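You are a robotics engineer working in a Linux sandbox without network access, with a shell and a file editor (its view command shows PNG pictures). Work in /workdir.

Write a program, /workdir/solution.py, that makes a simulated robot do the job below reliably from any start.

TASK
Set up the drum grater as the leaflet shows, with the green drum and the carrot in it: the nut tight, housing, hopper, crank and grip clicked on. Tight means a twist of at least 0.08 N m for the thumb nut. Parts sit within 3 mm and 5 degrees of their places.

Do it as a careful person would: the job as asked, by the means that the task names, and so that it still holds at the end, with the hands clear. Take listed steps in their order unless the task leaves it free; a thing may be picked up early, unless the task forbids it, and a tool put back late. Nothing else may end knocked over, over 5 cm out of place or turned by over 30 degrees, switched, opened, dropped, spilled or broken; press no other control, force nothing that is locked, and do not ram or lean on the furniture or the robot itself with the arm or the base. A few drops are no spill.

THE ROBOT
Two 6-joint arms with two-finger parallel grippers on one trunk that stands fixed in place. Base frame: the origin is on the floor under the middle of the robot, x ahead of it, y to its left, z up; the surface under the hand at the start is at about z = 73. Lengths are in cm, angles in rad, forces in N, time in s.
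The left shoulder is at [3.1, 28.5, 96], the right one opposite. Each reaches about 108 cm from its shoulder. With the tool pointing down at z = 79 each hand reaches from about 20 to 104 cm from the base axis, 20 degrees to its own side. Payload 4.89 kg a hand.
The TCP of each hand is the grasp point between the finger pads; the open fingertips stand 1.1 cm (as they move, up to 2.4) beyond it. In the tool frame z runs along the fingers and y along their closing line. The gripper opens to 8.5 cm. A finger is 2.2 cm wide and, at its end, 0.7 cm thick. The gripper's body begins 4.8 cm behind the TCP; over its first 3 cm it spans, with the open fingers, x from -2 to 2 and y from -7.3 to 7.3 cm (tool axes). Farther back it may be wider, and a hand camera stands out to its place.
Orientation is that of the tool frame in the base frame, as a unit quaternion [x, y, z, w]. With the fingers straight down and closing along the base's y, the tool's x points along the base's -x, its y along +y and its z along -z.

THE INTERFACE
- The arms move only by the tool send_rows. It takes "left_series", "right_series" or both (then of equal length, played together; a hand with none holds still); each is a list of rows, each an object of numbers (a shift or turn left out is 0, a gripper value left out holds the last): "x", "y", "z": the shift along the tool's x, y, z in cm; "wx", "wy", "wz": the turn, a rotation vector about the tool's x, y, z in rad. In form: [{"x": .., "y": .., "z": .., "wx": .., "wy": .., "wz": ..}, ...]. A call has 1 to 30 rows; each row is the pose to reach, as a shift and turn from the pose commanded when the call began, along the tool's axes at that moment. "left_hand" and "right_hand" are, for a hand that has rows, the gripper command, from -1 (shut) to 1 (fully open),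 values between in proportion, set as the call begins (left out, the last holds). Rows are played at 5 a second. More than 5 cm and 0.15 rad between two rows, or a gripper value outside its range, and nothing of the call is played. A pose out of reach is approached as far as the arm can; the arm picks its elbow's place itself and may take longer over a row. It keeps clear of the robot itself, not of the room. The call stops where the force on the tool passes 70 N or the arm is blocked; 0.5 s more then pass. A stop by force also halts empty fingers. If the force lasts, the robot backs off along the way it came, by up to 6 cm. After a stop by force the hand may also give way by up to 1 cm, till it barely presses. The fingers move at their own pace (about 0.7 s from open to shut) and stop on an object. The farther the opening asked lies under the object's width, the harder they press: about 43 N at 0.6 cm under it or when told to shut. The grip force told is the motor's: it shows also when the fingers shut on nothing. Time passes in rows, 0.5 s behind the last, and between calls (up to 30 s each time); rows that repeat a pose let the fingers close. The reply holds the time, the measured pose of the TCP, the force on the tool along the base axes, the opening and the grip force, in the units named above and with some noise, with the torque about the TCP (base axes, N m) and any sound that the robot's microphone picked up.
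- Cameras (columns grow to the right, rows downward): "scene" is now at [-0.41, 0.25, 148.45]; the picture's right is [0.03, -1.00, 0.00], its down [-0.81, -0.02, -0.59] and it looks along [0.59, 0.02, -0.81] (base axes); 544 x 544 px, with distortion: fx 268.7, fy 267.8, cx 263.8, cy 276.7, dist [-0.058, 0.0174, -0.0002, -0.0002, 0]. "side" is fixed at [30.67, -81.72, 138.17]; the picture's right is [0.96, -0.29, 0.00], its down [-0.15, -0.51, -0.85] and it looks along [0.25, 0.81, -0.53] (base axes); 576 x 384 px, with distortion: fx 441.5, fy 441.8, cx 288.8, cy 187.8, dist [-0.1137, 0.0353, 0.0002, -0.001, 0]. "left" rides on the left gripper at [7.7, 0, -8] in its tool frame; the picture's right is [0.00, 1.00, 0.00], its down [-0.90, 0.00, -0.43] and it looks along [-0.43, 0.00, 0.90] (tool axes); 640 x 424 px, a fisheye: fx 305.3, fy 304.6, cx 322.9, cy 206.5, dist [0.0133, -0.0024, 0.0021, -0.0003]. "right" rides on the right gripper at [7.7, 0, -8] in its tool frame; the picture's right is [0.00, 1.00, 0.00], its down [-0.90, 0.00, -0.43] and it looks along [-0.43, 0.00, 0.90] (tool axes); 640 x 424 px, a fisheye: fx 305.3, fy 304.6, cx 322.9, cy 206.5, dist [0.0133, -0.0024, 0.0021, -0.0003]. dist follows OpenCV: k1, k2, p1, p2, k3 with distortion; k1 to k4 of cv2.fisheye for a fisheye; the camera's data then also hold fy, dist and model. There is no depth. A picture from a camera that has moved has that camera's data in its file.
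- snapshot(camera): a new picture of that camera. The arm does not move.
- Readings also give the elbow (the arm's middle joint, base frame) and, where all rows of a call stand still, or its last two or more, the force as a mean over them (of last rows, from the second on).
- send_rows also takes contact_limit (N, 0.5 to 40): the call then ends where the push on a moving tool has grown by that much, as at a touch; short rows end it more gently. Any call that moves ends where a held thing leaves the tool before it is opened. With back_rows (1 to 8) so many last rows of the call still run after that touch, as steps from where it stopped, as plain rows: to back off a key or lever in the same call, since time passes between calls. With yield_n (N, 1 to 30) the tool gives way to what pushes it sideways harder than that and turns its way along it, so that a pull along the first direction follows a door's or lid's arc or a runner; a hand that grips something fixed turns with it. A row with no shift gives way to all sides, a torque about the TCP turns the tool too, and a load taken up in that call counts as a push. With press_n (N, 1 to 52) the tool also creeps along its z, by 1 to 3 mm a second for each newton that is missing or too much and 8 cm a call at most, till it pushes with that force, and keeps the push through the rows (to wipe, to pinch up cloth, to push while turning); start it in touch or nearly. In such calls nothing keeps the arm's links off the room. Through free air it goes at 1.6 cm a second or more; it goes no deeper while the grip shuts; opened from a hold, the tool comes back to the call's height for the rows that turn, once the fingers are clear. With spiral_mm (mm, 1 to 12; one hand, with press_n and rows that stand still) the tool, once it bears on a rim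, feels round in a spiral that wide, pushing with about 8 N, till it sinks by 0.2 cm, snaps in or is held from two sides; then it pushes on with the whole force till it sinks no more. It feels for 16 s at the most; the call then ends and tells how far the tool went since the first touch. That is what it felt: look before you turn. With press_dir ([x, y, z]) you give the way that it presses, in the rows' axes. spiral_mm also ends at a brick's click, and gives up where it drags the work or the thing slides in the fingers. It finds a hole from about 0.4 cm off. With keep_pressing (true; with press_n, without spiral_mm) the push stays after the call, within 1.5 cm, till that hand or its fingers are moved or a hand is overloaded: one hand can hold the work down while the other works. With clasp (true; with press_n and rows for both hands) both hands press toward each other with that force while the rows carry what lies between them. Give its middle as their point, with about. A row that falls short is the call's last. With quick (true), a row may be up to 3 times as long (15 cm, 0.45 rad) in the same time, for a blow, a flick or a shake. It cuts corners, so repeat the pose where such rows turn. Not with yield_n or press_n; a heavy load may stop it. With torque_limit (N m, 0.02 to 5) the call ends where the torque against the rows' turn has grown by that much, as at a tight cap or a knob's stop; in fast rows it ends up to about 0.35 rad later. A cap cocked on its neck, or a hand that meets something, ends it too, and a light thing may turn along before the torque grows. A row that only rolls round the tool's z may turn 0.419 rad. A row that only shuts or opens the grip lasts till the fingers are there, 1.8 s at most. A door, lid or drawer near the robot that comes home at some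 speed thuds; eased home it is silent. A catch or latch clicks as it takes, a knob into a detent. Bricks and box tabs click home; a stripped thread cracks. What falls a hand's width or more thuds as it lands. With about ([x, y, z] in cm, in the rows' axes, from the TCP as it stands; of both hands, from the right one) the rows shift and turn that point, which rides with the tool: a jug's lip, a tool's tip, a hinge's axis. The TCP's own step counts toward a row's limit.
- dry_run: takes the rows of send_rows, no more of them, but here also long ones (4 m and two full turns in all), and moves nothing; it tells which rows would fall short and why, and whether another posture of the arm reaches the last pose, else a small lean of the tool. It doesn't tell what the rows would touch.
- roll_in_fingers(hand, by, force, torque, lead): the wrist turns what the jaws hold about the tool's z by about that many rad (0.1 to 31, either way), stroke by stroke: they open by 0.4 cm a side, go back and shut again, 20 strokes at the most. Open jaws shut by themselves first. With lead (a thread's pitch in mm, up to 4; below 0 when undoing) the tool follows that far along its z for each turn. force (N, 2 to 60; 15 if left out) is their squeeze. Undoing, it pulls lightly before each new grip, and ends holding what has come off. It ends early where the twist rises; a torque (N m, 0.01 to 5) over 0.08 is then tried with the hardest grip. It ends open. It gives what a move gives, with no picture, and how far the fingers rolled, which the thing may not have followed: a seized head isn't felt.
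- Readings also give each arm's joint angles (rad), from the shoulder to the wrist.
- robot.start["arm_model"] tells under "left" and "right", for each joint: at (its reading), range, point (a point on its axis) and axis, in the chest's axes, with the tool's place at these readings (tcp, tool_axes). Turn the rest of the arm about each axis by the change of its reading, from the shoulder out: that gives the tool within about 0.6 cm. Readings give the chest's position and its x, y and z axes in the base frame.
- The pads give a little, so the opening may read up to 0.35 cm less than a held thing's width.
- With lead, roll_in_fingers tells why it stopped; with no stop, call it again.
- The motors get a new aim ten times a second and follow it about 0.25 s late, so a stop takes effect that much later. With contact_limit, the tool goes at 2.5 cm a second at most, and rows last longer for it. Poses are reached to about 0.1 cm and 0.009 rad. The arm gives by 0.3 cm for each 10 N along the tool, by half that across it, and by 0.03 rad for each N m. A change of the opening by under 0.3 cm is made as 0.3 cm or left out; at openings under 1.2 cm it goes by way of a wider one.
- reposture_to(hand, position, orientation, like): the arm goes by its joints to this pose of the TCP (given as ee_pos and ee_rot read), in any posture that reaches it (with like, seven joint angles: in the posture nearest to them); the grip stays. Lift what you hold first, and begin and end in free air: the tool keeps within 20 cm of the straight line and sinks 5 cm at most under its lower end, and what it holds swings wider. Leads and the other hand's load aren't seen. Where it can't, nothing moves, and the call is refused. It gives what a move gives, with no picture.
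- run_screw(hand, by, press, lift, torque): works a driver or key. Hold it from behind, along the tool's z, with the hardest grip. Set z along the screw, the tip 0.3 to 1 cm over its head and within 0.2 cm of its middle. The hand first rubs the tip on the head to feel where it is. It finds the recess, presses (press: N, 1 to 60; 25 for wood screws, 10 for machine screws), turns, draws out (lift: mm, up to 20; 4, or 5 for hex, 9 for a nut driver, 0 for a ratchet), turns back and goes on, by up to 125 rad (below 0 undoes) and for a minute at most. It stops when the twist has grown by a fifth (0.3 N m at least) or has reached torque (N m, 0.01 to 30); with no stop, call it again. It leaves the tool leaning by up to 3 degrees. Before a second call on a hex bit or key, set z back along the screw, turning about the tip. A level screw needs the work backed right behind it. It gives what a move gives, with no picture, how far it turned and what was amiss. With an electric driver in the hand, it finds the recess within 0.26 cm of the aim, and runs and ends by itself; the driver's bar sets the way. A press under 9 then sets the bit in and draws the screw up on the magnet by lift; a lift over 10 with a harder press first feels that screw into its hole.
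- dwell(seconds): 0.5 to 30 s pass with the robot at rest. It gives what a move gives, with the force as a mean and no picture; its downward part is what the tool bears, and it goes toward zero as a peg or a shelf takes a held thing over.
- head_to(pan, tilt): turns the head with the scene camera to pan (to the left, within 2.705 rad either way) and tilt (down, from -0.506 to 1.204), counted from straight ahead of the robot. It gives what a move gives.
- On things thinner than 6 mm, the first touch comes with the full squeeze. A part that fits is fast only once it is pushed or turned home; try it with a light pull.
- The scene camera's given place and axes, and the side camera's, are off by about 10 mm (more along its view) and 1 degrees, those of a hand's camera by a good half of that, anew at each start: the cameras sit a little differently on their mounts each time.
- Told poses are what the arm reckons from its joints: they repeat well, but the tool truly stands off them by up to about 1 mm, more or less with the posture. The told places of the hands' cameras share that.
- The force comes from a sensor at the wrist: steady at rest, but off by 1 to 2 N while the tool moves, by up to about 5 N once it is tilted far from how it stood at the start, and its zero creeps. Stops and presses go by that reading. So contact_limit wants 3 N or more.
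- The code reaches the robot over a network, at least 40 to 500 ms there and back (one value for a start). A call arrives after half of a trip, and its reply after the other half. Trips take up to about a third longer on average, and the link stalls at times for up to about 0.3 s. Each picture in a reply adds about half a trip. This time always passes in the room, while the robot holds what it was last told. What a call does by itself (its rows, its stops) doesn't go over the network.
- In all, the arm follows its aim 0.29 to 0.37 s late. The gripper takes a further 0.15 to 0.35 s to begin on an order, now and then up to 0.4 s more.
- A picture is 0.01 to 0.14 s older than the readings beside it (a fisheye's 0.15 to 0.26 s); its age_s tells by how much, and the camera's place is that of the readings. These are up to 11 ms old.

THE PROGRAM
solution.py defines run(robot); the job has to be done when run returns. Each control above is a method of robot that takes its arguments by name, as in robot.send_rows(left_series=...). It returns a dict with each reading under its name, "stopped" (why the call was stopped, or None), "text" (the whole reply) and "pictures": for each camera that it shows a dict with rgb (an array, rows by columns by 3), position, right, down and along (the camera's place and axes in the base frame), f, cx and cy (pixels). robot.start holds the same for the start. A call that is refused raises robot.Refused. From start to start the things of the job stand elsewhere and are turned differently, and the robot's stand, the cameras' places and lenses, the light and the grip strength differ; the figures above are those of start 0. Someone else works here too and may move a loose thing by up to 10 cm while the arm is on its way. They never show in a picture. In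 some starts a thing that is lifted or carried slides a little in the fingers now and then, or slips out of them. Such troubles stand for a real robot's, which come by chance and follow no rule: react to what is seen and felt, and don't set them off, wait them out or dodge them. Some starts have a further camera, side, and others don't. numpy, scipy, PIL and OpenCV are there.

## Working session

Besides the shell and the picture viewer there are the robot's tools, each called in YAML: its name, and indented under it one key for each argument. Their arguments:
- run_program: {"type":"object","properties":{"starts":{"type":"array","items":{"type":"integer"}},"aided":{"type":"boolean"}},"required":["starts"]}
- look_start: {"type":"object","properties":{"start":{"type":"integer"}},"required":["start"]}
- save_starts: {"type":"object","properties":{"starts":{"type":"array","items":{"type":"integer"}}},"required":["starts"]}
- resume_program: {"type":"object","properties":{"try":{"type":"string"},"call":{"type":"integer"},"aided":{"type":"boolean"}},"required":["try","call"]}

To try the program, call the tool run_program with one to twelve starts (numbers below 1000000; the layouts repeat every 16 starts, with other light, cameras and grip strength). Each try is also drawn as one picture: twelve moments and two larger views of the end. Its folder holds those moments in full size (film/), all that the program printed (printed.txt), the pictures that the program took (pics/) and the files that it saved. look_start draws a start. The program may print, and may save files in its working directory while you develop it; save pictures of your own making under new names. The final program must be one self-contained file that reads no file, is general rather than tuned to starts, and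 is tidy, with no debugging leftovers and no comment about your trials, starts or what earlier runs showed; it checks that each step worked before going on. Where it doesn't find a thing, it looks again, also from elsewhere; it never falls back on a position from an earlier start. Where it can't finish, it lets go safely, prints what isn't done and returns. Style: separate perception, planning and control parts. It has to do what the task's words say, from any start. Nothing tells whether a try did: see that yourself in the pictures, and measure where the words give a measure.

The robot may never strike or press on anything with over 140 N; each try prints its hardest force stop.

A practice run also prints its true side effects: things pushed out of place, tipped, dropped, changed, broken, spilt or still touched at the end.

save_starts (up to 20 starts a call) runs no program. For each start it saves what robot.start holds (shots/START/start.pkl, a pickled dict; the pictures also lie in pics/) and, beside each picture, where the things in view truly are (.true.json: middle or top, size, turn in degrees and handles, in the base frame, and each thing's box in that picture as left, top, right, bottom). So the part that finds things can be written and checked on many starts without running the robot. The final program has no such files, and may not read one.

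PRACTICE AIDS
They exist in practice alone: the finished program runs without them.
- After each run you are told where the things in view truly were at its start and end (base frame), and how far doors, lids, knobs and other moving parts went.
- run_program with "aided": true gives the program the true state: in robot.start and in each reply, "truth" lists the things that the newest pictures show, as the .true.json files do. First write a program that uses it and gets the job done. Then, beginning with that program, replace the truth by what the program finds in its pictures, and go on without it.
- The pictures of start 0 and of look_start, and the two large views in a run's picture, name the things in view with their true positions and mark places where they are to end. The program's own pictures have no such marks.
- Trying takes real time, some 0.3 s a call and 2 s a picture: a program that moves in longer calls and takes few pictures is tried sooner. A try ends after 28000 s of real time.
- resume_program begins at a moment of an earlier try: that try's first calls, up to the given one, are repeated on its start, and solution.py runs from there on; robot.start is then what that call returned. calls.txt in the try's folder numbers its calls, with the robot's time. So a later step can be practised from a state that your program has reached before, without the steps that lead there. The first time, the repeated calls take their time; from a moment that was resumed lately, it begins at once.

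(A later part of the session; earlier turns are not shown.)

run_program:
  starts: [133,71,72,73,74,76]

```text
start 133: the program ran to its end; ended at 1376 s after 615 calls; force stops 0; side effects: none; picture: runs/058_start133/film.png
truly, at the start (base frame, cm): catch bowl middle [58.3, 2.3, 76.2], turned -72.0 degrees; green grating drum middle [49.7, 20.9, 78.2], turned 163.0 degrees; white bush middle [87.8, -23.9, 75.0], turned -22.0 degrees; carrot piece middle [48.6, 32.4, 76.0], turned -82.0 degrees; wooden pusher middle [57.7, 22.2, 78.4], turned 170.0 degrees; grater housing middle [91.8, 7.4, 76.8], turned 91.0 degrees; grater crank middle [91.9, -18.5, 76.4], turned -45.0 degrees; thumb nut middle [82.6, -15.2, 75.1], turned 166.0 degrees; black crank grip middle [87.2, -4.4, 75.3], turned -104.0 degrees; grater hopper middle [97.0, -14.4, 76.0], turned 144.0 degrees; yellow grating drum middle [43.0, 14.2, 78.2], turned -145.0 degrees; grater stand middle [73.5, 6.3, 78.6], turned -45.0 degrees; grey parts board middle [69.9, 3.5, 74.9], turned -45.0 degrees; grater leaflet middle [79.1, 43.3, 86.3], turned -49.0 degrees
truly, at the end (base frame, cm): catch bowl middle [71.4, 8.4, 77.8], turned 154.0 degrees; green grating drum middle [77.2, 2.6, 86.3], turned -113.0 degrees; white bush middle [79.6, 0.3, 86.3], turned -134.0 degrees; carrot piece middle [76.2, 3.4, 90.7], turned -150.0 degrees; wooden pusher middle [76.2, 3.4, 96.7], turned 135.0 degrees; grater housing middle [76.5, 3.3, 88.0], turned -45.0 degrees; grater crank middle [81.1, -1.3, 83.2], turned -135.0 degrees; thumb nut middle [81.7, -1.8, 86.3], turned 45.0 degrees; black crank grip middle [81.9, -2.2, 79.9], turned -135.0 degrees; grater hopper middle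 [76.3, 3.5, 95.3], turned 135.0 degrees; yellow grating drum middle [43.0, 14.2, 78.2], turned -141.0 degrees; grater leaflet middle [79.1, 43.3, 86.3], turned -49.0 degrees
The grater is set up.

start 71: the program ran to its end; ended at 861 s after 410 calls; force stops 0; side effects: none; picture: runs/058_start71/film.png
truly, at the start (base frame, cm): catch bowl middle [66.0, 14.7, 76.2], turned 113.0 degrees; green grating drum middle [54.9, 24.6, 78.2], turned 104.0 degrees; white bush middle [59.0, -42.2, 75.0], turned -17.0 degrees; carrot piece middle [52.2, 0.8, 76.0], turned 64.0 degrees; wooden pusher middle [69.2, 33.7, 78.4], turned 157.0 degrees; grater housing middle [60.3, -21.3, 77.0], turned 150.0 degrees; grater crank middle [56.9, -33.1, 76.4], turned -90.0 degrees; thumb nut middle [70.0, -8.1, 75.1], turned -117.0 degrees; black crank grip middle [41.7, 2.0, 75.3], turned -91.0 degrees; grater hopper middle [41.9, -36.0, 76.0], turned -91.0 degrees; yellow grating drum middle [45.4, 24.6, 78.2], turned 166.0 degrees; grey parts board middle [56.9, -2.0, 74.9], turned -90.0 degrees; grater stand middle [61.4, -2.5, 78.6], turned -90.0 degrees; grater leaflet middle [91.4, 19.1, 86.3], turned -91.0 degrees
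truly, at the end (base frame, cm): catch bowl middle [61.4, 0.4, 77.8], turned 100.0 degrees; green grating drum middle [61.4, -7.8, 86.3], turned -143.0 degrees; white bush middle [61.4, -11.1, 86.3], turned 178.0 degrees; carrot piece middle [61.3, -6.6, 90.7], turned 76.0 degrees; wooden pusher middle [61.3, -6.6, 96.7], turned 90.0 degrees; grater housing middle [61.4, -6.9, 87.9], turned -90.0 degrees; grater crank middle [61.5, -13.4, 83.2], turned -1.0 degrees; thumb nut middle [61.4, -14.2, 86.3], turned 180.0 degrees; black crank grip middle [61.5, -14.6, 79.9], turned 0.0 degrees; grater hopper middle [61.4, -6.6, 95.3], turned -90.0 degrees; yellow grating drum middle [45.4, 24.6, 78.2], turned 170.0 degrees
The grater is set up.

start 72: the program ran to its end; ended at 1099 s after 516 calls; force stops 0; side effects: none; picture: runs/058_start72/film.png
truly, at the start (base frame, cm): catch bowl middle [68.4, 24.6, 76.2], turned 90.0 degrees; green grating drum middle [59.9, 19.6, 78.2], turned 108.0 degrees; white bush middle [53.7, -25.2, 75.0], turned -63.0 degrees; carrot piece middle [83.8, -22.0, 74.4], turned 90.0 degrees; wooden pusher middle [84.4, 17.7, 74.6], turned 120.0 degrees; grater housing middle [65.6, -24.5, 77.0], turned 98.0 degrees; grater crank middle [61.9, -38.1, 76.4], turned -90.0 degrees; thumb nut middle [44.7, -32.3, 75.1], turned -123.0 degrees; black crank grip middle [65.9, -35.3, 75.3], turned -168.0 degrees; grater hopper middle [81.9, -11.9, 75.5], turned 33.0 degrees; yellow grating drum middle [50.4, 19.6, 78.2], turned 166.0 degrees; grey parts board middle [61.9, -7.0, 74.9], turned -90.0 degrees; grater stand middle [66.4, -7.5, 78.6], turned -90.0 degrees; stock pot lid middle [95.4, -60.0, 94.4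], turned -78.0 degrees
truly, at the end (base frame, cm): catch bowl middle [66.4, -4.7, 77.8], turned 75.0 degrees; green grating drum middle [66.4, -12.7, 86.3], turned 13.0 degrees; white bush middle [66.4, -16.1, 86.3], turned 180.0 degrees; carrot piece middle [66.2, -11.6, 90.7], turned -120.0 degrees; wooden pusher middle [66.3, -11.6, 96.7], turned 0.0 degrees; grater housing middle [66.4, -11.8, 88.0], turned -90.0 degrees; grater crank middle [66.4, -18.4, 83.2], turned 178.0 degrees; thumb nut middle [66.4, -19.1, 86.3], turned 180.0 degrees; black crank grip middle [66.3, -19.5, 79.9], turned 180.0 degrees; grater hopper middle [66.4, -11.6, 95.3], turned 90.0 degrees; yellow grating drum middle [50.4, 19.6, 78.2], turned 171.0 degrees
housing: stopped in row 12 (right hand): the held thing left the tool; the commanded pose is now the measured one
crank: the crank has slid in the fingers
The grater is set up.

start 73: the program ran to its end; ended at 1099 s after 544 calls; force stops 0; side effects: none; picture: runs/058_start73/film.png
truly, at the start (base frame, cm): catch bowl middle [75.5, 28.8, 76.2], turned 49.0 degrees; green grating drum middle [64.9, 19.6, 78.2], turned 106.0 degrees; white bush middle [83.1, -18.4, 75.0], turned -99.0 degrees; carrot piece middle [86.4, 9.4, 74.8], turned 157.0 degrees; wooden pusher middle [73.0, 15.7, 78.4], turned 135.0 degrees; grater housing middle [77.3, -43.8, 77.0], turned -20.0 degrees; grater crank middle [66.9, -38.1, 76.4], turned -90.0 degrees; thumb nut middle [55.6, -4.3, 75.1], turned 134.0 degrees; black crank grip middle [63.2, -10.1, 75.3], turned -4.0 degrees; grater hopper middle [65.0, -29.2, 76.0], turned 15.0 degrees; yellow grating drum middle [55.4, 19.6, 78.2], turned 167.0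 degrees; grey parts board middle [66.9, -7.0, 74.9], turned -90.0 degrees; grater stand middle [71.4, -7.5, 78.6], turned -90.0 degrees
truly, at the end (base frame, cm): catch bowl middle [71.5, -4.5, 77.8], turned 31.0 degrees; green grating drum middle [71.4, -12.7, 86.3], turned 1.0 degrees; white bush middle [71.4, -16.1, 86.3], turned -180.0 degrees; carrot piece middle [71.2, -11.6, 90.7], turned 145.0 degrees; wooden pusher middle [71.2, -11.6, 96.7], turned 90.0 degrees; grater housing middle [71.4, -11.8, 88.0], turned -90.0 degrees; grater crank middle [71.4, -18.3, 83.2], turned 175.0 degrees; thumb nut middle [71.4, -19.1, 86.3], turned 0.0 degrees; black crank grip middle [71.4, -19.5, 79.9], turned 0.0 degrees; grater hopper middle [71.4, -11.6, 95.3], turned 0.0 degrees; yellow grating drum middle [55.4, 19.6, 78.2], turned 172.0 degrees
housing: the housing has slid in the fingers
crank: the crank has slid in the fingers
crank: the crank has slid in the fingers
crank: the crank has slid in the fingers
grip: the grip was moved
The grater is set up.

start 74: the program ran to its end; ended at 908 s after 408 calls; force stops 0; side effects: none; picture: runs/058_start74/film.png
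truly, at the start (base frame, cm): catch bowl middle [49.2, 1.9, 76.2], turned 9.0 degrees; green grating drum middle [59.9, 29.6, 78.2], turned 106.0 degrees; white bush middle [44.3, -13.7, 75.0], turned -81.0 degrees; carrot piece middle [45.8, 15.9, 76.0], turned 8.0 degrees; wooden pusher middle [77.6, 28.3, 78.4], turned -100.0 degrees; grater housing middle [73.7, -12.0, 77.0], turned -98.0 degrees; grater crank middle [61.9, -28.1, 76.4], turned -90.0 degrees; thumb nut middle [48.0, -6.8, 75.1], turned -168.0 degrees; black crank grip middle [61.7, -36.4, 75.3], turned -110.0 degrees; grater hopper middle [70.7, -34.1, 76.0], turned -147.0 degrees; stock pot lid middle [95.4, -50.0, 94.4], turned -78.0 degrees; yellow grating drum middle [50.4, 29.6, 78.2], turned 168.0 degrees; stock pot middle [95.4, -50.0, 82.6], turned -78.0 degrees; grater stand middle [66.4, 2.5, 78.6], turned -90.0 degrees; grey parts board middle [61.9, 3.0, 74.9], turned -90.0 degrees
truly, at the end (base frame, cm): catch bowl middle [66.5, 5.4, 77.8], turned 0.0 degrees; green grating drum middle [66.4, -2.7, 86.3], turned -22.0 degrees; white bush middle [66.4, -6.1, 86.3], turned -180.0 degrees; carrot piece middle [66.5, -1.5, 90.7], turned -61.0 degrees; wooden pusher middle [66.3, -1.6, 96.7], turned -90.0 degrees; grater housing middle [66.4, -1.8, 88.0], turned -90.0 degrees; grater crank middle [66.5, -8.3, 83.2], turned 0.0 degrees; thumb nut middle [66.4, -9.1, 86.3], turned 0.0 degrees; black crank grip middle [66.6, -9.5, 79.9], turned -179.0 degrees; grater hopper middle [66.4, -1.6, 95.3], turned -90.0 degrees; yellow grating drum middle [50.4, 29.6, 78.2], turned 171.0 degrees
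The grater is set up.

start 76: the program ran to its end; ended at 1088 s after 500 calls; force stops 0; side effects: none; picture: runs/058_start76/film.png
truly, at the start (base frame, cm): catch bowl middle [46.1, -3.0, 76.2], turned -80.0 degrees; green grating drum middle [59.9, 29.6, 78.2], turned 109.0 degrees; white bush middle [61.2, -36.2, 75.0], turned -142.0 degrees; carrot piece middle [72.8, 30.8, 76.0], turned -114.0 degrees; wooden pusher middle [84.4, 39.9, 74.6], turned 7.0 degrees; grater housing middle [70.4, -20.2, 77.0], turned 174.0 degrees; grater crank middle [61.9, -28.1, 76.4], turned -90.0 degrees; thumb nut middle [55.2, -16.0, 75.1], turned 103.0 degrees; black crank grip middle [74.1, -36.1, 75.3], turned -27.0 degrees; grater hopper middle [77.9, -5.8, 76.0], turned 123.0 degrees; yellow grating drum middle [50.4, 29.6, 78.2], turned 167.0 degrees; grey parts board middle [61.9, 3.0, 74.9], turned -90.0 degrees; grater stand middle [66.4, 2.5, 78.6], turned -90.0 degrees; stock pot lid middle [95.4, -50.0, 94.4], turned -78.0 degrees
truly, at the end (base frame, cm): catch bowl middle [66.5, 5.4, 77.8], turned -112.0 degrees; green grating drum middle [66.4, -2.7, 86.3], turned 3.0 degrees; white bush middle [66.4, -6.1, 86.3], turned -180.0 degrees; carrot piece middle [66.3, -1.5, 90.7], turned -141.0 degrees; wooden pusher middle [66.3, -1.5, 96.7], turned 90.0 degrees; grater housing middle [66.4, -1.8, 88.0], turned -90.0 degrees; grater crank middle [66.5, -8.3, 83.2], turned 17.0 degrees; thumb nut middle [66.5, -9.1, 86.3], turned 0.0 degrees; black crank grip middle [66.5, -9.5, 79.9], turned -1.0 degrees; grater hopper middle [66.4, -1.5, 95.3], turned 90.0 degrees; yellow grating drum middle [50.4, 29.6, 78.2], turned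 171.0 degrees
crank: the crank has slipped out of the fingers
hopper: the hopper was moved
The grater is set up.
```

```bash
cd /workdir; cat src/00_head.py src/10_solid.py; sed -n 1,52p src/12_parts.py; sed -n 100,140p src/12_parts.py
```

```text
"""Sets up the drum grater as its leaflet shows.

Parts of the program:
  shapes      the forms of the parts and of the gripper
  perception  finds the parts in the cameras' pictures by their edges and colours
  planning    arm kinematics, clearances, grasps and paths
  control     moves, grasps and force-guided insertions
  job         the leaflet's steps, each checked before the next

Lengths are in cm, angles in rad, forces in N. A pose is a 4x4 matrix.
"""
import copy
import functools
import itertools
import re

import cv2
import numpy as np
from scipy.sparse.csgraph import dijkstra
from scipy.spatial import cKDTree
from scipy.spatial.transform import Rotation

X, Y, Z = np.eye(3)
DEG = np.pi / 180


def unit(v):
    v = np.asarray(v, float)
    return v / max(np.linalg.norm(v), 1e-12)


def pose(rotation=None, position=(0, 0, 0)):
    T = np.eye(4)
    if rotation is not None:
        T[:3, :3] = rotation
    T[:3, 3] = position
    return T


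def shift(x, y=None, z=None):
    return pose(None, x if y is None else (x, y, z))


def turn(vector, about=(0, 0, 0)):
    """The turn by a rotation vector about a point."""
    R = cv2.Rodrigues(np.asarray(vector, float))[0]
    return pose(R, np.asarray(about, float) - R @ about)


def inverse(T):
    return pose(T[:3, :3].T, -T[:3, :3].T @ T[:3, 3])


def carry(T, points):
    return points @ T[:3, :3].T + T[:3, 3]


def rotation_vector(T):
    return Rotation.from_matrix(T[:3, :3]).as_rotvec()


def axes(z, x):
    """The rotation with this z axis whose x axis lies nearest to x."""
    z = unit(z)
    x = unit(x - z * np.dot(x, z))
    return np.column_stack([x, np.cross(z, x), z])


def angle_between(a, b):
    return float(np.arccos(np.clip(np.dot(unit(a), unit(b)), -1, 1)))


def swing(a, b):
    """The rotation vector of the least turn that takes direction a to direction b."""
    return unit(np.cross(a, b)) * angle_between(a, b)


def apart(A, B):
    """The distance and the angle between two poses."""
    cosine = (np.sum(A[:3, :3] * B[:3, :3]) - 1) / 2
    return float(np.linalg.norm(A[:3, 3] - B[:3, 3])), float(np.arccos(np.clip(cosine, -1, 1)))


# ---------------------------------------------------------------- shapes

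class Solid:
    """A turned or four-sided body, given by its outline around its own z axis.

    The outline lists (radius, z) or (half x, half y, z), anticlockwise: outward along the
    bottom, up the outside, and inward along the top. It has one colour, or one for each stretch."""

    def __init__(self, outline, colour, at=None, sides=32):
        rows = np.array(outline, float)
        if rows.shape[1] == 2:
            a = np.arange(sides) * 2 * np.pi / sides
            ring = np.column_stack([np.cos(a), np.sin(a)]) * (1 + (np.pi / sides) ** 2 / 3)
            rows = rows[:, [0, 0, 1]]
        else:
            ring = np.array([[1, -1], [1, 1], [-1, 1], [-1, -1]], float)
        corners = np.zeros((len(rows), len(ring), 3))
        corners[..., :2] = rows[:, None, :2] * ring
        corners[..., 2] = rows[:, None, 2]
        self.corners = corners if at is None else carry(at, corners)
        self.closed = np.array_equal(rows[0], rows[-1])
        self.colour = colour
        ahead = np.roll(self.corners, -1, axis=1)
        self.quads = np.stack([self.corners[:-1], ahead[:-1], ahead[1:], self.corners[1:]], axis=2)
        normals = np.cross(self.quads[:, :, 2] - self.quads[:, :, 0], self.quads[:, :, 3] - self.quads[:, :, 1])
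        self.normals = normals / np.linalg.norm(normals, axis=2, keepdims=True)

    def moved(self, T):
        solid = copy.copy(self)
        solid.corners, solid.quads, solid.normals = carry(T, self.corners), carry(T, self.quads), self.normals @ T[:3, :3].T
        return solid

    def edges(self):
        """Both ends of every edge and the normals of the two faces that meet in it."""
        quads, normals = self.quads, self.normals
        first = 0 if self.closed else 1
        below = np.roll(normals, 1, axis=0)
        around = np.stack([quads[:, :, 0], quads[:, :, 1], normals, below], axis=2)[first:]
        upward = np.stack([quads[:, :, 0], quads[:, :, 3], normals, np.roll(normals, 1, axis=1)], axis=2)
        upward = upward[np.linalg.norm(upward[:, :, 2] - upward[:, :, 3], axis=2) > 1e-6]
        return np.concatenate([around.reshape(-1, 4, 3), upward])


def skin_points(quads, spacing):
    """Points all over some four-cornered faces, about a spacing apart."""
    points = []
    for a, b, c, d in quads:
        u, v = (np.linspace(0, 1, 2 + int(max(np.linalg.norm(p), np.linalg.norm(q)) / spacing))[:, None]
                for p, q in ((b - a, c - d), (d - a, c - b)))
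        points.append(((a + u * (b - a)) * (1 - v[:, None]) + (d + u * (c - d)) * v[:, None]).reshape(-1, 3))
    points = np.concatenate(points)
    return points[np.unique(np.round(points / spacing), axis=0, return_index=True)[1]]


class Shape:
    """Solids joined into one part, with points along its edges and over its surface."""

    def __init__(self, solids, spacing=0.3, folds=1):
        self.solids, self.folds = solids, folds
        quads = np.concatenate([s.quads.reshape(-1, 4, 3) for s in solids])
        normals = np.concatenate([s.normals.reshape(-1, 3) for s in solids])
        colours = np.concatenate([np.resize(s.colour, len(s.normals)).repeat(s.normals.shape[1]) for s in solids])
        self.quads, self.quad_normals = quads, normals
        self.corners = np.unique(quads.reshape(-1, 3).round(3), axis=0)
        self.centre = (self.corners.min(0) + self.corners.max(0)) / 2
        self.radius = float(np.linalg.norm(self.corners - self.centre, axis=1).max())
        self._sample_edges(np.concatenate([s.edges() for s in solids]), spacing)
        self._sample_faces(quads, normals, colours)
        self.skin = skin_points(quads, max(0.35, spacing))
        self._sketches = {}

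    def _sample_edges(self, edges, spacing):
        lengths = np.linalg.norm(edges[:, 1] - edges[:, 0], axis=1)
        counts = np.maximum(1, np.round(lengths / spacing)).astype(int)
        index = np.repeat(np.arange(len(edges)), counts)
        share = (np.concatenate([np.arange(n) for n in counts]) + 0.5) / counts[index]
        edges = edges[index]
        self.edge_points = edges[:, 0] + share[:, None] * (edges[:, 1] - edges[:, 0])
        self.edge_ways = (edges[:, 1] - edges[:, 0]) / np.maximum(lengths[index, None], 1e-9)
        self.edge_faces = edges[:, 2:]
        self.edge_lengths = lengths[index] / counts[index] / spacing
        self.edge_sharp = np.sum(edges[:, 2] * edges[:, 3], axis=1) < np.cos(40 * DEG)

    def _sample_faces(self, quads, normals, colours, count=400):
        area = np.linalg.norm(np.cross(quads[:, 2] - quads[:, 0], quads[:, 3] - quads[:, 1]), axis=1)
        random = np.random.default_rng(0)
        index = random.choice(len(quads), count, p=area / area.sum())
        u, v = random.uniform(0.1, 0.9, (2, count, 1))
        q = quads[index]
        self.face_points = (q[:, 0] * (1 - u) + q[:, 1] * u) * (1 - v) + (q[:, 3] * (1 - u) + q[:, 2] * u) * v
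        self.face_normals, self.face_colours = normals[index], colours[index]

    def hides(self, eye, points, margin=0.12):
        """Which points lie behind this shape as seen from the eye, all in the shape's frame."""
        quads = (self.quads - eye).astype(np.float32)
        depth = np.sum(quads[:, 0] * self.quad_normals, axis=1)
        quads, normals, depth = quads[depth < 0], self.quad_normals[depth < 0], depth[depth < 0]
        rays = points - eye
        far = np.linalg.norm(rays, axis=1)
        rays = (rays / far[:, None]).astype(np.float32)
        walls = np.cross(quads, np.roll(quads, -1, axis=1))
        walls /= np.maximum(np.linalg.norm(walls, axis=2, keepdims=True), 1e-9)
        inside = (rays @ walls.transpose(1, 2, 0)).max(axis=0) < 1e-6
        ray, quad = np.nonzero(inside)
        slope = np.sum(rays[ray] * normals[quad], axis=1)
        before = (slope * far[ray] - depth[quad] < -0.01) & (slope * (far[ray] - margin) < depth[quad])
        hidden = np.zeros(len(points), bool)
        hidden[ray[before]] = True
        return hidden

    def seen_edges(self, eye):
        """The edge points that show from the eye, and how much each of them counts."""
        facing = np.einsum('ijk,ik->ij', self.edge_faces, eye - self.edge_points) > 0
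        outline = facing[:, 0] != facing[:, 1]
        index = np.nonzero(outline | (self.edge_sharp & facing[:, 0]))[0]
        index = index[~self.hides(eye, self.edge_points[index])]
        return index, np.where(outline[index], 1.0, 0.5) * self.edge_lengths[index]

    def seen_faces(self, eye):
        rays = eye - self.face_points
        facing = np.sum(self.face_normals * rays, axis=1) > 0.25 * np.linalg.norm(rays, axis=1)
        index = np.nonzero(facing)[0]
        return index[~self.hides(eye, self.face_points[index])]

    def sketch(self, direction):
        """A fixed number of edge points and of coloured face points that show from one of DIRECTIONS."""
        if direction not in self._sketches:
            eye = self.centre + DIRECTIONS[direction] * max(22, 3 * self.radius)
            edges, weights = self.seen_edges(eye)
            edges = edges[np.searchsorted(np.cumsum(weights), (np.arange(56) + 0.5) / 56 * weights.sum())]
            faces = self.seen_faces(eye)
            coloured = faces[self.face_colours[faces] != ANY]
            self._sketches[direction] = edges, np.resize(coloured if len(coloured) else faces, 20)
        return self._sketches[direction]


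def sphere(count):
    """Directions spread evenly over all sides."""
    z = 1 - (2 * np.arange(count) + 1) / count
    a = np.arange(count) * np.pi * (3 - np.sqrt(5))
    return np.column_stack([np.sqrt(1 - z * z) * np.cos(a), np.sqrt(1 - z * z) * np.sin(a), z])


DIRECTIONS = sphere(300)


RED, GREEN, YELLOW, ORANGE, BLACK, WOOD, PALE, CUT, ANY = range(9)


def block(a, b, bottom, top, colour, at=None):
    return Solid([(0, 0, bottom), (a, b, bottom), (a, b, top), (0, 0, top)], colour, at)


def sleeve(inner, outer, bottom, top, colour, at=None):
    return Solid([(*inner, bottom), (*outer, bottom), (*outer, top), (*inner, top), (*inner, bottom)], colour, at)


def drum_shape(colour):
    return Shape([
        sleeve((2.41,), (2.88,), 0, 1.2, colour),
        Solid([(0, 8.1), (2.5, 8.1), (2.5, 1.2), (2.59, 1.2), (2.59, 8.18), (0, 8.18)], ANY),
        Solid([(0, 8.18), (2.56, 8.18), (2.53, 8.7), (2.38, 8.8), (0.73, 8.8), (0.73, 10.6), (0, 10.6)], colour),
        block(0.5, 0.5, 10.6, 11.66, colour),
        Solid([(0, 11.66), (0.37, 11.66), (0.37, 12.68), (0.25, 12.8), (0, 12.8)], ANY, sides=16)], 0.25, 4)


def stand_shape():
    arc = np.linspace(0, np.pi / 2, 4)
    plate = ([(0, 0, 0.23)] + [(8.48 + 0.47 * np.sin(a), 4.99 + 0.47 * np.sin(a), 0.7 - 0.47 * np.cos(a)) for a in arc]
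             + [(8.48 + 0.47 * np.cos(a), 4.99 + 0.47 * np.cos(a), 1.15 + 0.47 * np.sin(a)) for a in arc] + [(0, 0, 1.62)])
    return Shape([
        Solid(plate, RED, shift(-4.48, 0, 0)),
        sleeve((3.3,), (3.65,), 1.62, 1.95, RED, shift(-7.48, 0, 0)),
        block(1.39, 1.29, 1.62, 6.97, RED),
        Solid([(0, 0, 6.97), (1.2, 0.79, 6.97), (1.2, 0.79, 8.58), (1.02, 0.61, 8.9), (0, 0, 8.9)], ANY)], 0.4)


ROUND = 24   # a turned part looks the same after any turn; this many of them are tried
SHAPES = {
    'stand': stand_shape(),
    'bowl': Shape([Solid([(0, 0), (3.09, 0), (3.67, 1.9), (4.5, 4.0), (4.22, 4.0), (2.79, 0.42), (0, 0.42)],
                         PALE, sides=48)], 0.4, ROUND),
    'housing': Shape([
        Solid([(2.7, -4.0), (3.02, -4.0), (3.02, 4.47), (1.24, 4.47), (1.24, 3.65), (2.7, 3.65), (2.7, -4.0)],
              RED, pose(axes(X, Y))),
        sleeve((1.7, 1.7), (1.98, 1.98), 2.15, 8.24, RED),
        sleeve((1.4, 0.98), (1.83, 1.4), -5.22, -2.7, RED, shift(0.48, 0, 0))], 0.3),
    'drum': drum_shape(GREEN),
    'spare drum': drum_shape(YELLOW),
    'bush': Shape([Solid([(0.79, 0), (1.15, 0), (1.15, 0.82), (1.59, 0.82), (1.59, 1.59), (0.79, 1.59), (0.79, 0)],
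                         PALE)], 0.2, ROUND),
    'crank': Shape([
        sleeve((0.55, 0.55), (0.98, 0.98), 0, 1.19, PALE),
        block(3.1, 0.49, 0, 0.7, PALE, shift(4.08, 0, 0)),
        Solid([(0, 0.7), (0.37, 0.7), (0.37, 2.58), (0.25, 2.78), (0, 2.78)], PALE, shift(6.4, 0, 0), 16)], 0.2),
    'nut': Shape([Solid([(0, 1.2), (0.4, 1.2), (0.4, 0), (1.36, 0), (1.42, 0.22), (1.42, 0.93), (1.3, 1.56),
    """How far the fingertips stand beyond the TCP at this opening."""
    return float(np.sqrt(5.715 ** 2 - (gap / 2 - 0.49) ** 2) - 3.27)


@functools.lru_cache(maxsize=None)
def gripper_boxes(gap):
    """The gripper at an opening, as boxes (pose, half sizes) in the tool frame; the pads come first."""
    half, tip = gap / 2, fingertip(gap)

    def box(x, y, z):
        return shift(np.mean([x, y, z], axis=1)), np.ptp([x, y, z], axis=1) / 2

    def link(width, thick, a, b):
        a, b = np.array([0, *a]), np.array([0, *b])
        return pose(axes(b - a, X), (a + b) / 2), np.array([width, thick, np.linalg.norm(b - a) / 2 + 0.6 * thick])

    knee = (5.4 + 0.31 * half, -5.8 - 0.56 * half)
    finger = [box((-1.1, 1.1), (half, half + 0.75), (tip - 3.8, tip)),
              box((-0.95, 0.95), (half + 0.7, half + 1.35), (tip - 3.8, tip - 0.5)),
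              link(1.95, 0.65, (1.27, -7.5), (half + 0.8, tip - 4.3)),
              link(1.4, 0.85, knee, (half + 2.3, tip - 4.5))]
    mirror = turn(Z * np.pi)
    return [b for T, size in finger for b in ((T, size), (mirror @ T, size))] + [
        box((-1.5, 1.5), (-2.3, 2.3), (-7.5, -4.7)),
        box((-1.9, 1.9), (-7.3, 7.3), (-9.7, -7.2)),
        box((-3.4, 3.4), (-3.4, 3.4), (-14, -9.7)),
        box((-5.7, -3), (-1.7, 1.7), (-11.6, -7.9)),
        box((3.5, 7), (-1, 1), (-12.4, -10)),
        box((6.3, 9.9), (-1.9, 1.9), (-11.4, -8))]


@functools.lru_cache(maxsize=None)
def gripper_shape(gap):
    return Shape([block(a, b, -c, c, ANY, T) for T, (a, b, c) in gripper_boxes(gap)], 3.0)


BOX_CORNERS = np.array(list(itertools.product((-1, 1), repeat=3)), float)
```

```bash
cd /workdir; cat src/20_view.py src/24_fit.py
```

```text
# ---------------------------------------------------------------- perception

MOUNT = pose(axes([-0.4295, 0, 0.9031], Y), [7.695, 0, -7.93])   # a hand's camera in its tool frame


class Mount:
    """Where a camera truly sits, relative to the place that is told for it."""

    def __init__(self):
        self.error = np.eye(4)


class View:
    """One picture, with the geometry of its camera."""

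    def __init__(self, picture, mount, gap=None):
        self.rgb = np.asarray(picture['rgb'], np.uint8)
        self.told = pose(axes(picture['along'], np.asarray(picture['right'], float)), picture['position'])
        self.mount = mount
        self.focal = np.array([picture['f'], picture.get('fy', picture['f'])], float)
        self.middle = np.array([picture['cx'], picture['cy']], float)
        self.dist = np.concatenate([np.ravel(picture.get('dist', [])), np.zeros(5)])
        self.fisheye = picture.get('model') == 'fisheye'
        self.smooth = cv2.GaussianBlur(self.rgb.astype(np.float32), (0, 0), 0.7)
        self.usable = np.zeros(self.rgb.shape[:2], np.uint8)
        self.usable[3:-3, 3:-3] = 1
        self.white = np.ones(3, np.float32) * np.percentile(self.smooth.mean(axis=2), 75)
        self._edge_maps, self._colour_maps = {}, None
        if gap is not None:
            self._mask_gripper(gap)

    def _mask_gripper(self, gap):
        rows, columns = np.indices(self.usable.shape)
        covered = (np.hypot(columns - self.middle[0], rows - self.middle[1]) > 1.06 * self.focal[0]).astype(np.uint8)
        lattice = np.array(list(itertools.product((-1, 0, 1), repeat=3)), float)
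        to_camera = inverse(MOUNT @ self.mount.error)
        for T, size in gripper_boxes(gap)[:9]:
            outline = cv2.convexHull(np.round(self.pixels(carry(to_camera @ T, lattice * size))).astype(np.int32))
            cv2.fillConvexPoly(covered, outline, 1)
        self.usable[cv2.dilate(covered, np.ones((5, 5), np.uint8)) > 0] = 0

    @property
    def camera(self):
        return self.told @ self.mount.error

    @property
    def tool(self):
        return self.told @ inverse(MOUNT)

    def pixels(self, local):
        """Where points given in the camera's frame show; those behind it fall far outside."""
        k = self.dist
        depth = np.maximum(local[..., 2:], 1e-3)
        flat = local[..., :2] / depth
        r2 = np.minimum(np.sum(flat * flat, axis=-1, keepdims=True), 1e6 if self.fisheye else 3.0)
        if self.fisheye:
            r = np.sqrt(r2) + 1e-9
            a = np.arctan(r)
            a2 = a * a
            flat = flat * (a / r * (1 + a2 * (k[0] + a2 * (k[1] + a2 * (k[2] + a2 * k[3])))))
        else:
            flat = flat * (1 + r2 * (k[0] + r2 * (k[1] + r2 * k[4])))
        return flat * self.focal + self.middle

    def project(self, points):
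        return self.pixels(carry(inverse(self.camera), points))

    def shows(self, pixels):
        height, width = self.usable.shape
        columns = np.clip(np.round(pixels[..., 0]), 0, width - 1).astype(int)
        rows = np.clip(np.round(pixels[..., 1]), 0, height - 1).astype(int)
        return self.usable[rows, columns] > 0

    def steps(self, pixels, normals, reach):
        """How strongly the colour changes along each normal, in half-pixel steps."""
        offsets = np.arange(-reach - 0.5, reach + 0.75, 0.5)
        along = normals[:, ::-1] * [1, -1]
        lines = pixels[:, None] + offsets[None, :, None] * normals[:, None]
        profile = 0
        for side in (-1.2, 0, 1.2):
            where = (lines + side * along[:, None]).astype(np.float32)
            profile = profile + cv2.remap(self.smooth, where, None, cv2.INTER_LINEAR, borderMode=cv2.BORDER_REPLICATE)
        return offsets[1:-1], np.linalg.norm(profile[:, 2:] - profile[:, :-2], axis=2) / 3

    def balance(self, points):
        """Takes the colour of the grey board, seen at these points, for white."""
        pixels = self.project(points)
        pixels = np.round(pixels[self.shows(pixels)]).astype(int)
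        colours = self.smooth[pixels[:, 1], pixels[:, 0]]
        colours = colours[(np.ptp(colours, axis=1) < 0.35 * colours.max(axis=1)) & (colours.max(axis=1) > 50)]
        if len(colours) >= 12:
            self.white, self._colour_maps = np.median(colours, axis=0), None

    def colour_maps(self):
        """For each colour of the parts, how well each pixel has it (0 to 1)."""
        if self._colour_maps is None:
            hue, saturation, value = cv2.split(cv2.cvtColor((self.smooth / self.white).astype(np.float32), cv2.COLOR_RGB2HSV))
            hue = (hue + 60) % 360 - 60

            def band(x, *corners):
                return np.interp(x, corners, (0, 1, 1, 0)).astype(np.float32)

            lit = band(value, 0.08, 0.16, 9, 10)
            self._colour_maps = np.stack([
                band(hue, -25, -15, 9, 15) * band(saturation, 0.25, 0.42, 2, 3) * lit,
                band(hue, 75, 95, 165, 185) * band(saturation, 0.15, 0.3, 2, 3) * lit,
                band(hue, 33, 40, 60, 70) * band(saturation, 0.5, 0.65, 2, 3) * lit,
                band(hue, 8, 14, 36, 44) * band(saturation, 0.55, 0.7, 2, 3) * lit,
                band(value, -2, -1, 0.42, 0.62) * band(saturation * value, -2, -1, 0.09, 0.16),
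                band(hue, 12, 20, 42, 52) * band(saturation, 0.2, 0.32, 0.7, 0.82) * lit,
                band(saturation, -2, -1, 0.22, 0.34) * band(value, 0.25, 0.42, 9, 10),
                band(hue, 2, 9, 40, 48) * band(saturation, 0.25, 0.38, 2, 3) * lit,
                np.ones_like(hue)])
        return self._colour_maps

    def edge_maps(self, spread):
        """For eight directions, how clearly an edge of that direction runs within some pixels."""
        if spread not in self._edge_maps:
            image = cv2.GaussianBlur(self.smooth, (0, 0), 0.6)
            gx, gy = (cv2.Sobel(image, cv2.CV_32F, *order, scale=1 / 8) for order in ((1, 0), (0, 1)))
            xx, xy, yy = (cv2.GaussianBlur(np.sum(a * b, axis=2), (0, 0), 0.7) for a, b in ((gx, gx), (gx, gy), (gy, gy)))
            energy = xx + yy
            window = np.ones((2 * spread + 1,) * 2, np.uint8)
            maps = []
            for a in np.arange(8) * np.pi / 8:
                aligned = np.maximum(0, -((xx - yy) * np.cos(2 * a) + 2 * xy * np.sin(2 * a)) / (energy + 1e-6))
                found = cv2.dilate((aligned ** 2 * energy / (energy + 6.0 ** 2) * self.usable).astype(np.float32), window)
                found = cv2.blur(found, (spread | 1,) * 2)
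                clutter = cv2.blur(found, (8 * spread + 9,) * 2)
                maps.append(np.where(self.usable > 0, np.clip(found - 0.6 * clutter, 0, 1), 0.2))
            self._edge_maps[spread] = (np.stack(maps) * 255).astype(np.uint8)
        return self._edge_maps[spread]


class Trace:
    """The edges of a shape at a pose in one view, and the picture's edges near them."""

    def __init__(self, shape, T, view, reach, blockers=()):
        camera = view.camera
        self.index, self.weights = shape.seen_edges(carry(inverse(T), camera[:3, 3]))
        self.points = carry(T, shape.edge_points[self.index])
        keep = view.shows(view.project(self.points))
        for other, where in blockers:
            back = inverse(where)
            keep[keep] = ~other.hides(carry(back, camera[:3, 3]), carry(back, self.points[keep]))
        self.share = self.weights[keep].sum() / max(self.weights.sum(), 1e-9)
        self.index, self.weights, self.points = self.index[keep], self.weights[keep], self.points[keep]
        self.local = carry(inverse(camera), self.points)
        self.pixels = view.pixels(self.local)
        motion = np.stack([view.pixels(self.local + 1e-3 * d) - self.pixels for d in (X, Y, Z)], axis=2) / 1e-3
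        ways = shape.edge_ways[self.index] @ (camera[:3, :3].T @ T[:3, :3]).T
        tangents = np.einsum('ijk,ik->ij', motion, ways)
        size = np.linalg.norm(tangents, axis=1) + 1e-9
        self.normals = tangents[:, ::-1] * [1, -1] / size[:, None]
        self.weights = self.weights * np.minimum(1, size / np.linalg.norm(motion[:, 0], axis=1))
        self.slopes = np.einsum('ij,ijk->ik', self.normals, motion)
        self.gaps = self.strength = np.zeros((len(self.index), 1))
        if len(self.index):
            offsets, steps = view.steps(self.pixels, self.normals, reach)
            before, here, after = steps[:, :-2], steps[:, 1:-1], steps[:, 2:]
            peak = (here >= before) & (here > after)
            self.gaps = offsets[1:-1] + 0.25 * (after - before) / np.maximum(2 * here - before - after, 1e-6) * peak
            self.strength = peak * here ** 2 / (here ** 2 + 8.0 ** 2)

    def match(self, blur):
        """For each point the distance to its likeliest edge in pixels, and how well that fits."""
        fit = self.strength * np.exp(-0.5 * (self.gaps / blur) ** 2)
        best = fit.argmax(axis=1)
        rows = np.arange(len(fit))
        return self.gaps[rows, best], fit[rows, best]


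def stiffness(shifts, turns, R=np.eye(3)):
    """The weight of a pose that is known within these spreads along and about the axes of R."""
    W = np.zeros((6, 6))
    W[:3, :3] = R @ np.diag(np.ones(3) / np.square(shifts)) @ R.T
    W[3:, 3:] = R @ np.diag(np.ones(3) / np.square(turns)) @ R.T
    return W


LOOSE = stiffness(3.0, 1.0)
ROUGH = (10, 8, 6, 5, 4, 3, 3, 2, 2, 1.5, 1.5, 1, 1, 1)   # by how many pixels edges may be off, step by step
COARSE, FINE = (5, 4, 3, 2.5, 2, 1.5, 1.2, 1, 1), (2.5, 2, 1.5, 1.2, 1, 1)


def offset(T, goal, point):
    """The shift of a point of the part, and the turn, that take pose T to the goal."""
    return np.concatenate([carry(goal, point) - carry(T, point), rotation_vector(goal @ inverse(T))])


def refine(shape, T, views, blurs=COARSE, prior=LOOSE, blockers=(), expected=None, calibrate=False, pivot=None):
    """Moves a pose until the shape's edges lie on the edges in the views.

    The prior draws it to the expected pose. With calibrate, the cameras' mounts are fitted too."""
    expected = T if expected is None else expected
    pivot = shape.centre if pivot is None else pivot
    mounts = list({id(v.mount): v.mount for v in views}.values()) if calibrate else []
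    size = 6 + 6 * len(mounts)
    for blur in blurs:
        centre = carry(T, pivot)
        H, g = np.zeros((size, size)), np.zeros(size)
        H[:6, :6], g[:6] = prior + stiffness(1.0, 0.3), prior @ offset(T, expected, pivot)
        for i, mount in enumerate(mounts):
            at = slice(6 + 6 * i, 12 + 6 * i)
            H[at, at] = stiffness((0.35, 0.35, 1.0), 0.008)
            g[at] = H[at, at] @ offset(mount.error, np.eye(4), np.zeros(3))
        for view in views:
            trace = Trace(shape, T, view, int(2.5 * blur + 1), blockers)
            gaps, fit = trace.match(blur)
            slopes = trace.slopes @ view.camera[:3, :3].T
            J = np.zeros((len(gaps), size))
            J[:, :6] = np.hstack([slopes, np.cross(trace.points - centre, slopes)])
            if calibrate:
                first = 6 + 6 * mounts.index(view.mount)
                J[:, first:first + 6] = -np.hstack([trace.slopes, np.cross(trace.local, trace.slopes)])
            weights = trace.weights * fit / (2.5 * blur) ** 2
            H += J.T @ (J * weights[:, None])
            g += J.T @ (weights * gaps)
        step = np.linalg.solve(H, g)
        T = shift(step[:3]) @ turn(step[3:6], centre) @ T
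        for i, mount in enumerate(mounts):
            mount.error = mount.error @ shift(step[6 + 6 * i:9 + 6 * i]) @ turn(step[9 + 6 * i:12 + 6 * i])
    return T


def quality(shape, T, views, blockers=()):
    """How well the views bear a pose out, from 0 to about 0.8; a true one gets 0.45 or more."""
    total, count = 0.0, 0.0
    for view in views:
        trace = Trace(shape, T, view, 3, blockers)
        if trace.share < 0.12:
            continue
        edges = np.average(trace.match(1.0)[1], weights=trace.weights + 1e-9)
        eye = view.camera[:3, 3]
        faces = shape.seen_faces(carry(inverse(T), eye))
        points = carry(T, shape.face_points[faces])
        keep = view.shows(view.project(points))
        for blocker, where in blockers:
            keep[keep] = ~blocker.hides(carry(inverse(where), eye), carry(inverse(where), points[keep]))
        columns, rows = np.round(view.project(points[keep])).astype(int).T
        colours = shape.face_colours[faces[keep]]
        agree = view.colour_maps()[colours, rows, columns][colours != ANY]
        colour = (agree.sum() + 2) / (len(agree) + 2)
        total += trace.share * edges * min(1.0, colour / 0.8)
        count += trace.share
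    return total / max(count, min(0.3 * len(views), 0.8), 1e-9)


def best_views(views, point, count):
    """The nearest views that show a point."""
    seen = [v for v in views if v.shows(v.project(point + 1.5 * np.array([X, -X, Y, -Y, 0 * X]))).sum() >= 3]
    return sorted(seen, key=lambda v: np.linalg.norm(v.camera[:3, 3] - point))[:count]


def search(shape, views, rotations, middles, offsets, step):
    """Scores for the shape in each rotation, with its middle at that one of middles plus each offset."""
    scores = np.zeros((len(rotations), len(offsets)), np.float32)
    middle = middles.mean(axis=0)
    for view in views:
        eye = view.camera[:3, 3]
        towards = np.einsum('kji,kj->ki', rotations, eye - middles)
        sketches = [shape.sketch(d) for d in (towards @ DIRECTIONS.T).argmax(axis=1)]
        edges, faces = (np.array(column) for column in zip(*sketches))

        def seen_at(points):
            return view.project((points - shape.centre) @ rotations.transpose(0, 2, 1) + middles[:, None])

        height, width = view.usable.shape
        moves = np.round(view.project(middle + offsets) - view.project(middle)).astype(np.int32)

        def gather(maps, layers, pixels):
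            pixels = np.round(np.clip(pixels, 0, [width - 1, height - 1])).astype(np.int32)
            starts = (layers.astype(np.int32) * height + pixels[..., 1]) * width + pixels[..., 0]
            total = np.zeros(scores.shape, np.float32)
            for column in starts.T:
                total += maps.take(column[:, None] + (moves[:, 1] * width + moves[:, 0]), mode='clip')
            return total / starts.shape[1]

        pixels = seen_at(shape.edge_points[edges])
        ways = seen_at(shape.edge_points[edges] + 0.01 * shape.edge_ways[edges]) - pixels
        bins = np.round(np.arctan2(ways[..., 1], ways[..., 0]) / (np.pi / 8)).astype(int) % 8
        spread = 0.5 * step * view.focal[0] / np.linalg.norm(eye - middle)
        maps = view.edge_maps(min((1, 2, 4, 7), key=lambda s: abs(s - spread)))
        colour = gather(view.colour_maps(), shape.face_colours[faces], seen_at(shape.face_points[faces]))
        scores += gather(maps, bins, pixels) / 255 * np.minimum(1, 0.1 + colour)
    return scores / len(views)


def grid_step(shape):
    return float(np.clip(0.13 * shape.radius, 0.35, 1.5))


def attitudes(name, anyhow=False):
    """The rotations in which a part may lie: at rest with any heading, or propped up anyhow."""
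    shape = SHAPES[name]
    fine = min(1.3 * grid_step(shape) / shape.radius, 20 * DEG)
    ups = RESTS[name]
    if anyhow:
        ups = sphere(int(4 * np.pi / (1.3 * fine) ** 2))
        if shape.folds == ROUND:
            ups = [np.array([np.sin(a), 0, np.cos(a)]) for a in np.linspace(0, np.pi, int(np.pi / fine) + 1)]
        elif shape.folds > 1:
            ups = ups[np.abs(np.arctan2(ups[:, 1], ups[:, 0])) <= np.pi / shape.folds]
    rotations = []
    for up in ups:
        sweep = 2 * np.pi / (shape.folds if abs(up[2]) > 0.999 else 1)
        level = turn(swing(up, Z) if up[2] > -0.999 else X * np.pi)[:3, :3]
        rotations += [turn(Z * a)[:3, :3] @ level for a in np.arange(0, sweep, fine * (1.3 if anyhow else 1))]
    return np.array(rotations)


def alike(name, A, B, distance, angle):
    """Whether two poses put a part in the same place, apart from turns that leave it looking the same."""
    shape = SHAPES[name]
    if np.linalg.norm(carry(A, shape.centre) - carry(B, shape.centre)) > distance:
        return False
    return apart(A, nearest_twin(name, B, A))[1] < angle


def roll_to(T, like):
    """The turn about its own z axis that brings a pose nearest to another."""
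    R = T[:3, :3].T @ like[:3, :3]
    return float(np.arctan2(R[1, 0] - R[0, 1], R[0, 0] + R[1, 1]))


def nearest_twin(name, T, like):
    """Of the poses that look like T, the one that is turned least from another pose."""
    folds, angle = SHAPES[name].folds, roll_to(T, like)
    return T @ turn(Z * (angle if folds == ROUND else np.round(angle * folds / (2 * np.pi)) * 2 * np.pi / folds))


def candidates(name, views, spots, tile, levels, anyhow=False, count=6):
    """The likeliest poses of a part on square tiles around the spots; levels gives the ground at a spot."""
    shape, rotations = SHAPES[name], attitudes(name, anyhow)
    step = grid_step(shape)
    line = np.arange(-tile / 2, tile / 2, step) + step / 2
    offsets = np.array([(x, y, 0) for x in line for y in line])
    rise = -((shape.corners - shape.centre) @ rotations[:, 2].T).min(axis=0)
    colour = shape.face_colours.min()
    found = []
    for spot in spots:
        heights = levels(spot)
        near = best_views(views, np.array([*spot, heights[0] + np.median(rise)]), 3)
        if not near or not worth_searching(near[0], colour, np.array([*spot, heights[0] + 1]), tile + shape.radius):
            continue
        for height in heights + ([heights[0] + RESTING_ON[name]] if name in RESTING_ON else []):
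            middles = np.column_stack([np.tile(spot, (len(rise), 1)), height + rise])
            scores = search(shape, near, rotations, middles, offsets, step)
            for k in np.argsort(-scores.max(axis=1))[:4]:
                middle = middles[k] + offsets[scores[k].argmax()]
                found.append((scores[k].max(), height, pose(rotations[k], middle - rotations[k] @ shape.centre)))
    kept = []
    for _, height, T in sorted(found, key=lambda f: -f[0])[:30 * count]:
        if len(kept) < count and not any(h == height and alike(name, T, K, 1.0 + step, 28 * DEG) for h, K in kept):
            kept.append((height, T))
    return [T for _, T in kept]


def worth_searching(view, colour, point, size):
    """Whether anything of this colour shows around a point."""
    column, row = view.project(point)
    reach = 0.7 * size * view.focal[0] / np.linalg.norm(view.camera[:3, 3] - point)
    patch = view.colour_maps()[colour, max(0, int(row - reach)):max(0, int(row + reach)) + 1,
                               max(0, int(column - reach)):max(0, int(column + reach)) + 1]
    return patch.sum() > 12


def settle(name, guesses, views, blockers=(), prior=LOOSE):
    """Refines each guess; gives (quality, pose), the best first."""
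    shape, results = SHAPES[name], []
    for T in guesses:
        near = best_views(views, carry(T, shape.centre), 4)
        around = in_the_way(blockers, near, carry(T, shape.centre), shape.radius)
        T = refine(shape, T, near, COARSE, prior, around)
        results.append((quality(shape, T, near, around), T))
    return sorted(results, key=lambda r: -r[0])


def in_the_way(blockers, views, point, radius):
    """The blockers that come near a line of sight to a point."""
    def near(shape, T, eye):
        centre = carry(T, shape.centre)
        share = np.clip((centre - eye) @ (point - eye) / np.sum((point - eye) ** 2), 0, 1)
        return np.linalg.norm(eye + share * (point - eye) - centre) < shape.radius + radius

    return [(shape, T) for shape, T in blockers if any(near(shape, T, v.camera[:3, 3]) for v in views)]


def board_points(board):
    grid = np.array(list(itertools.product(np.linspace(-0.95, 0.95, 30), np.linspace(-0.9, 0.9, 14), (0,))))
    return carry(board, grid * [*BOARD_HALF, 0] + [*BOARD_MIDDLE, 0])
```

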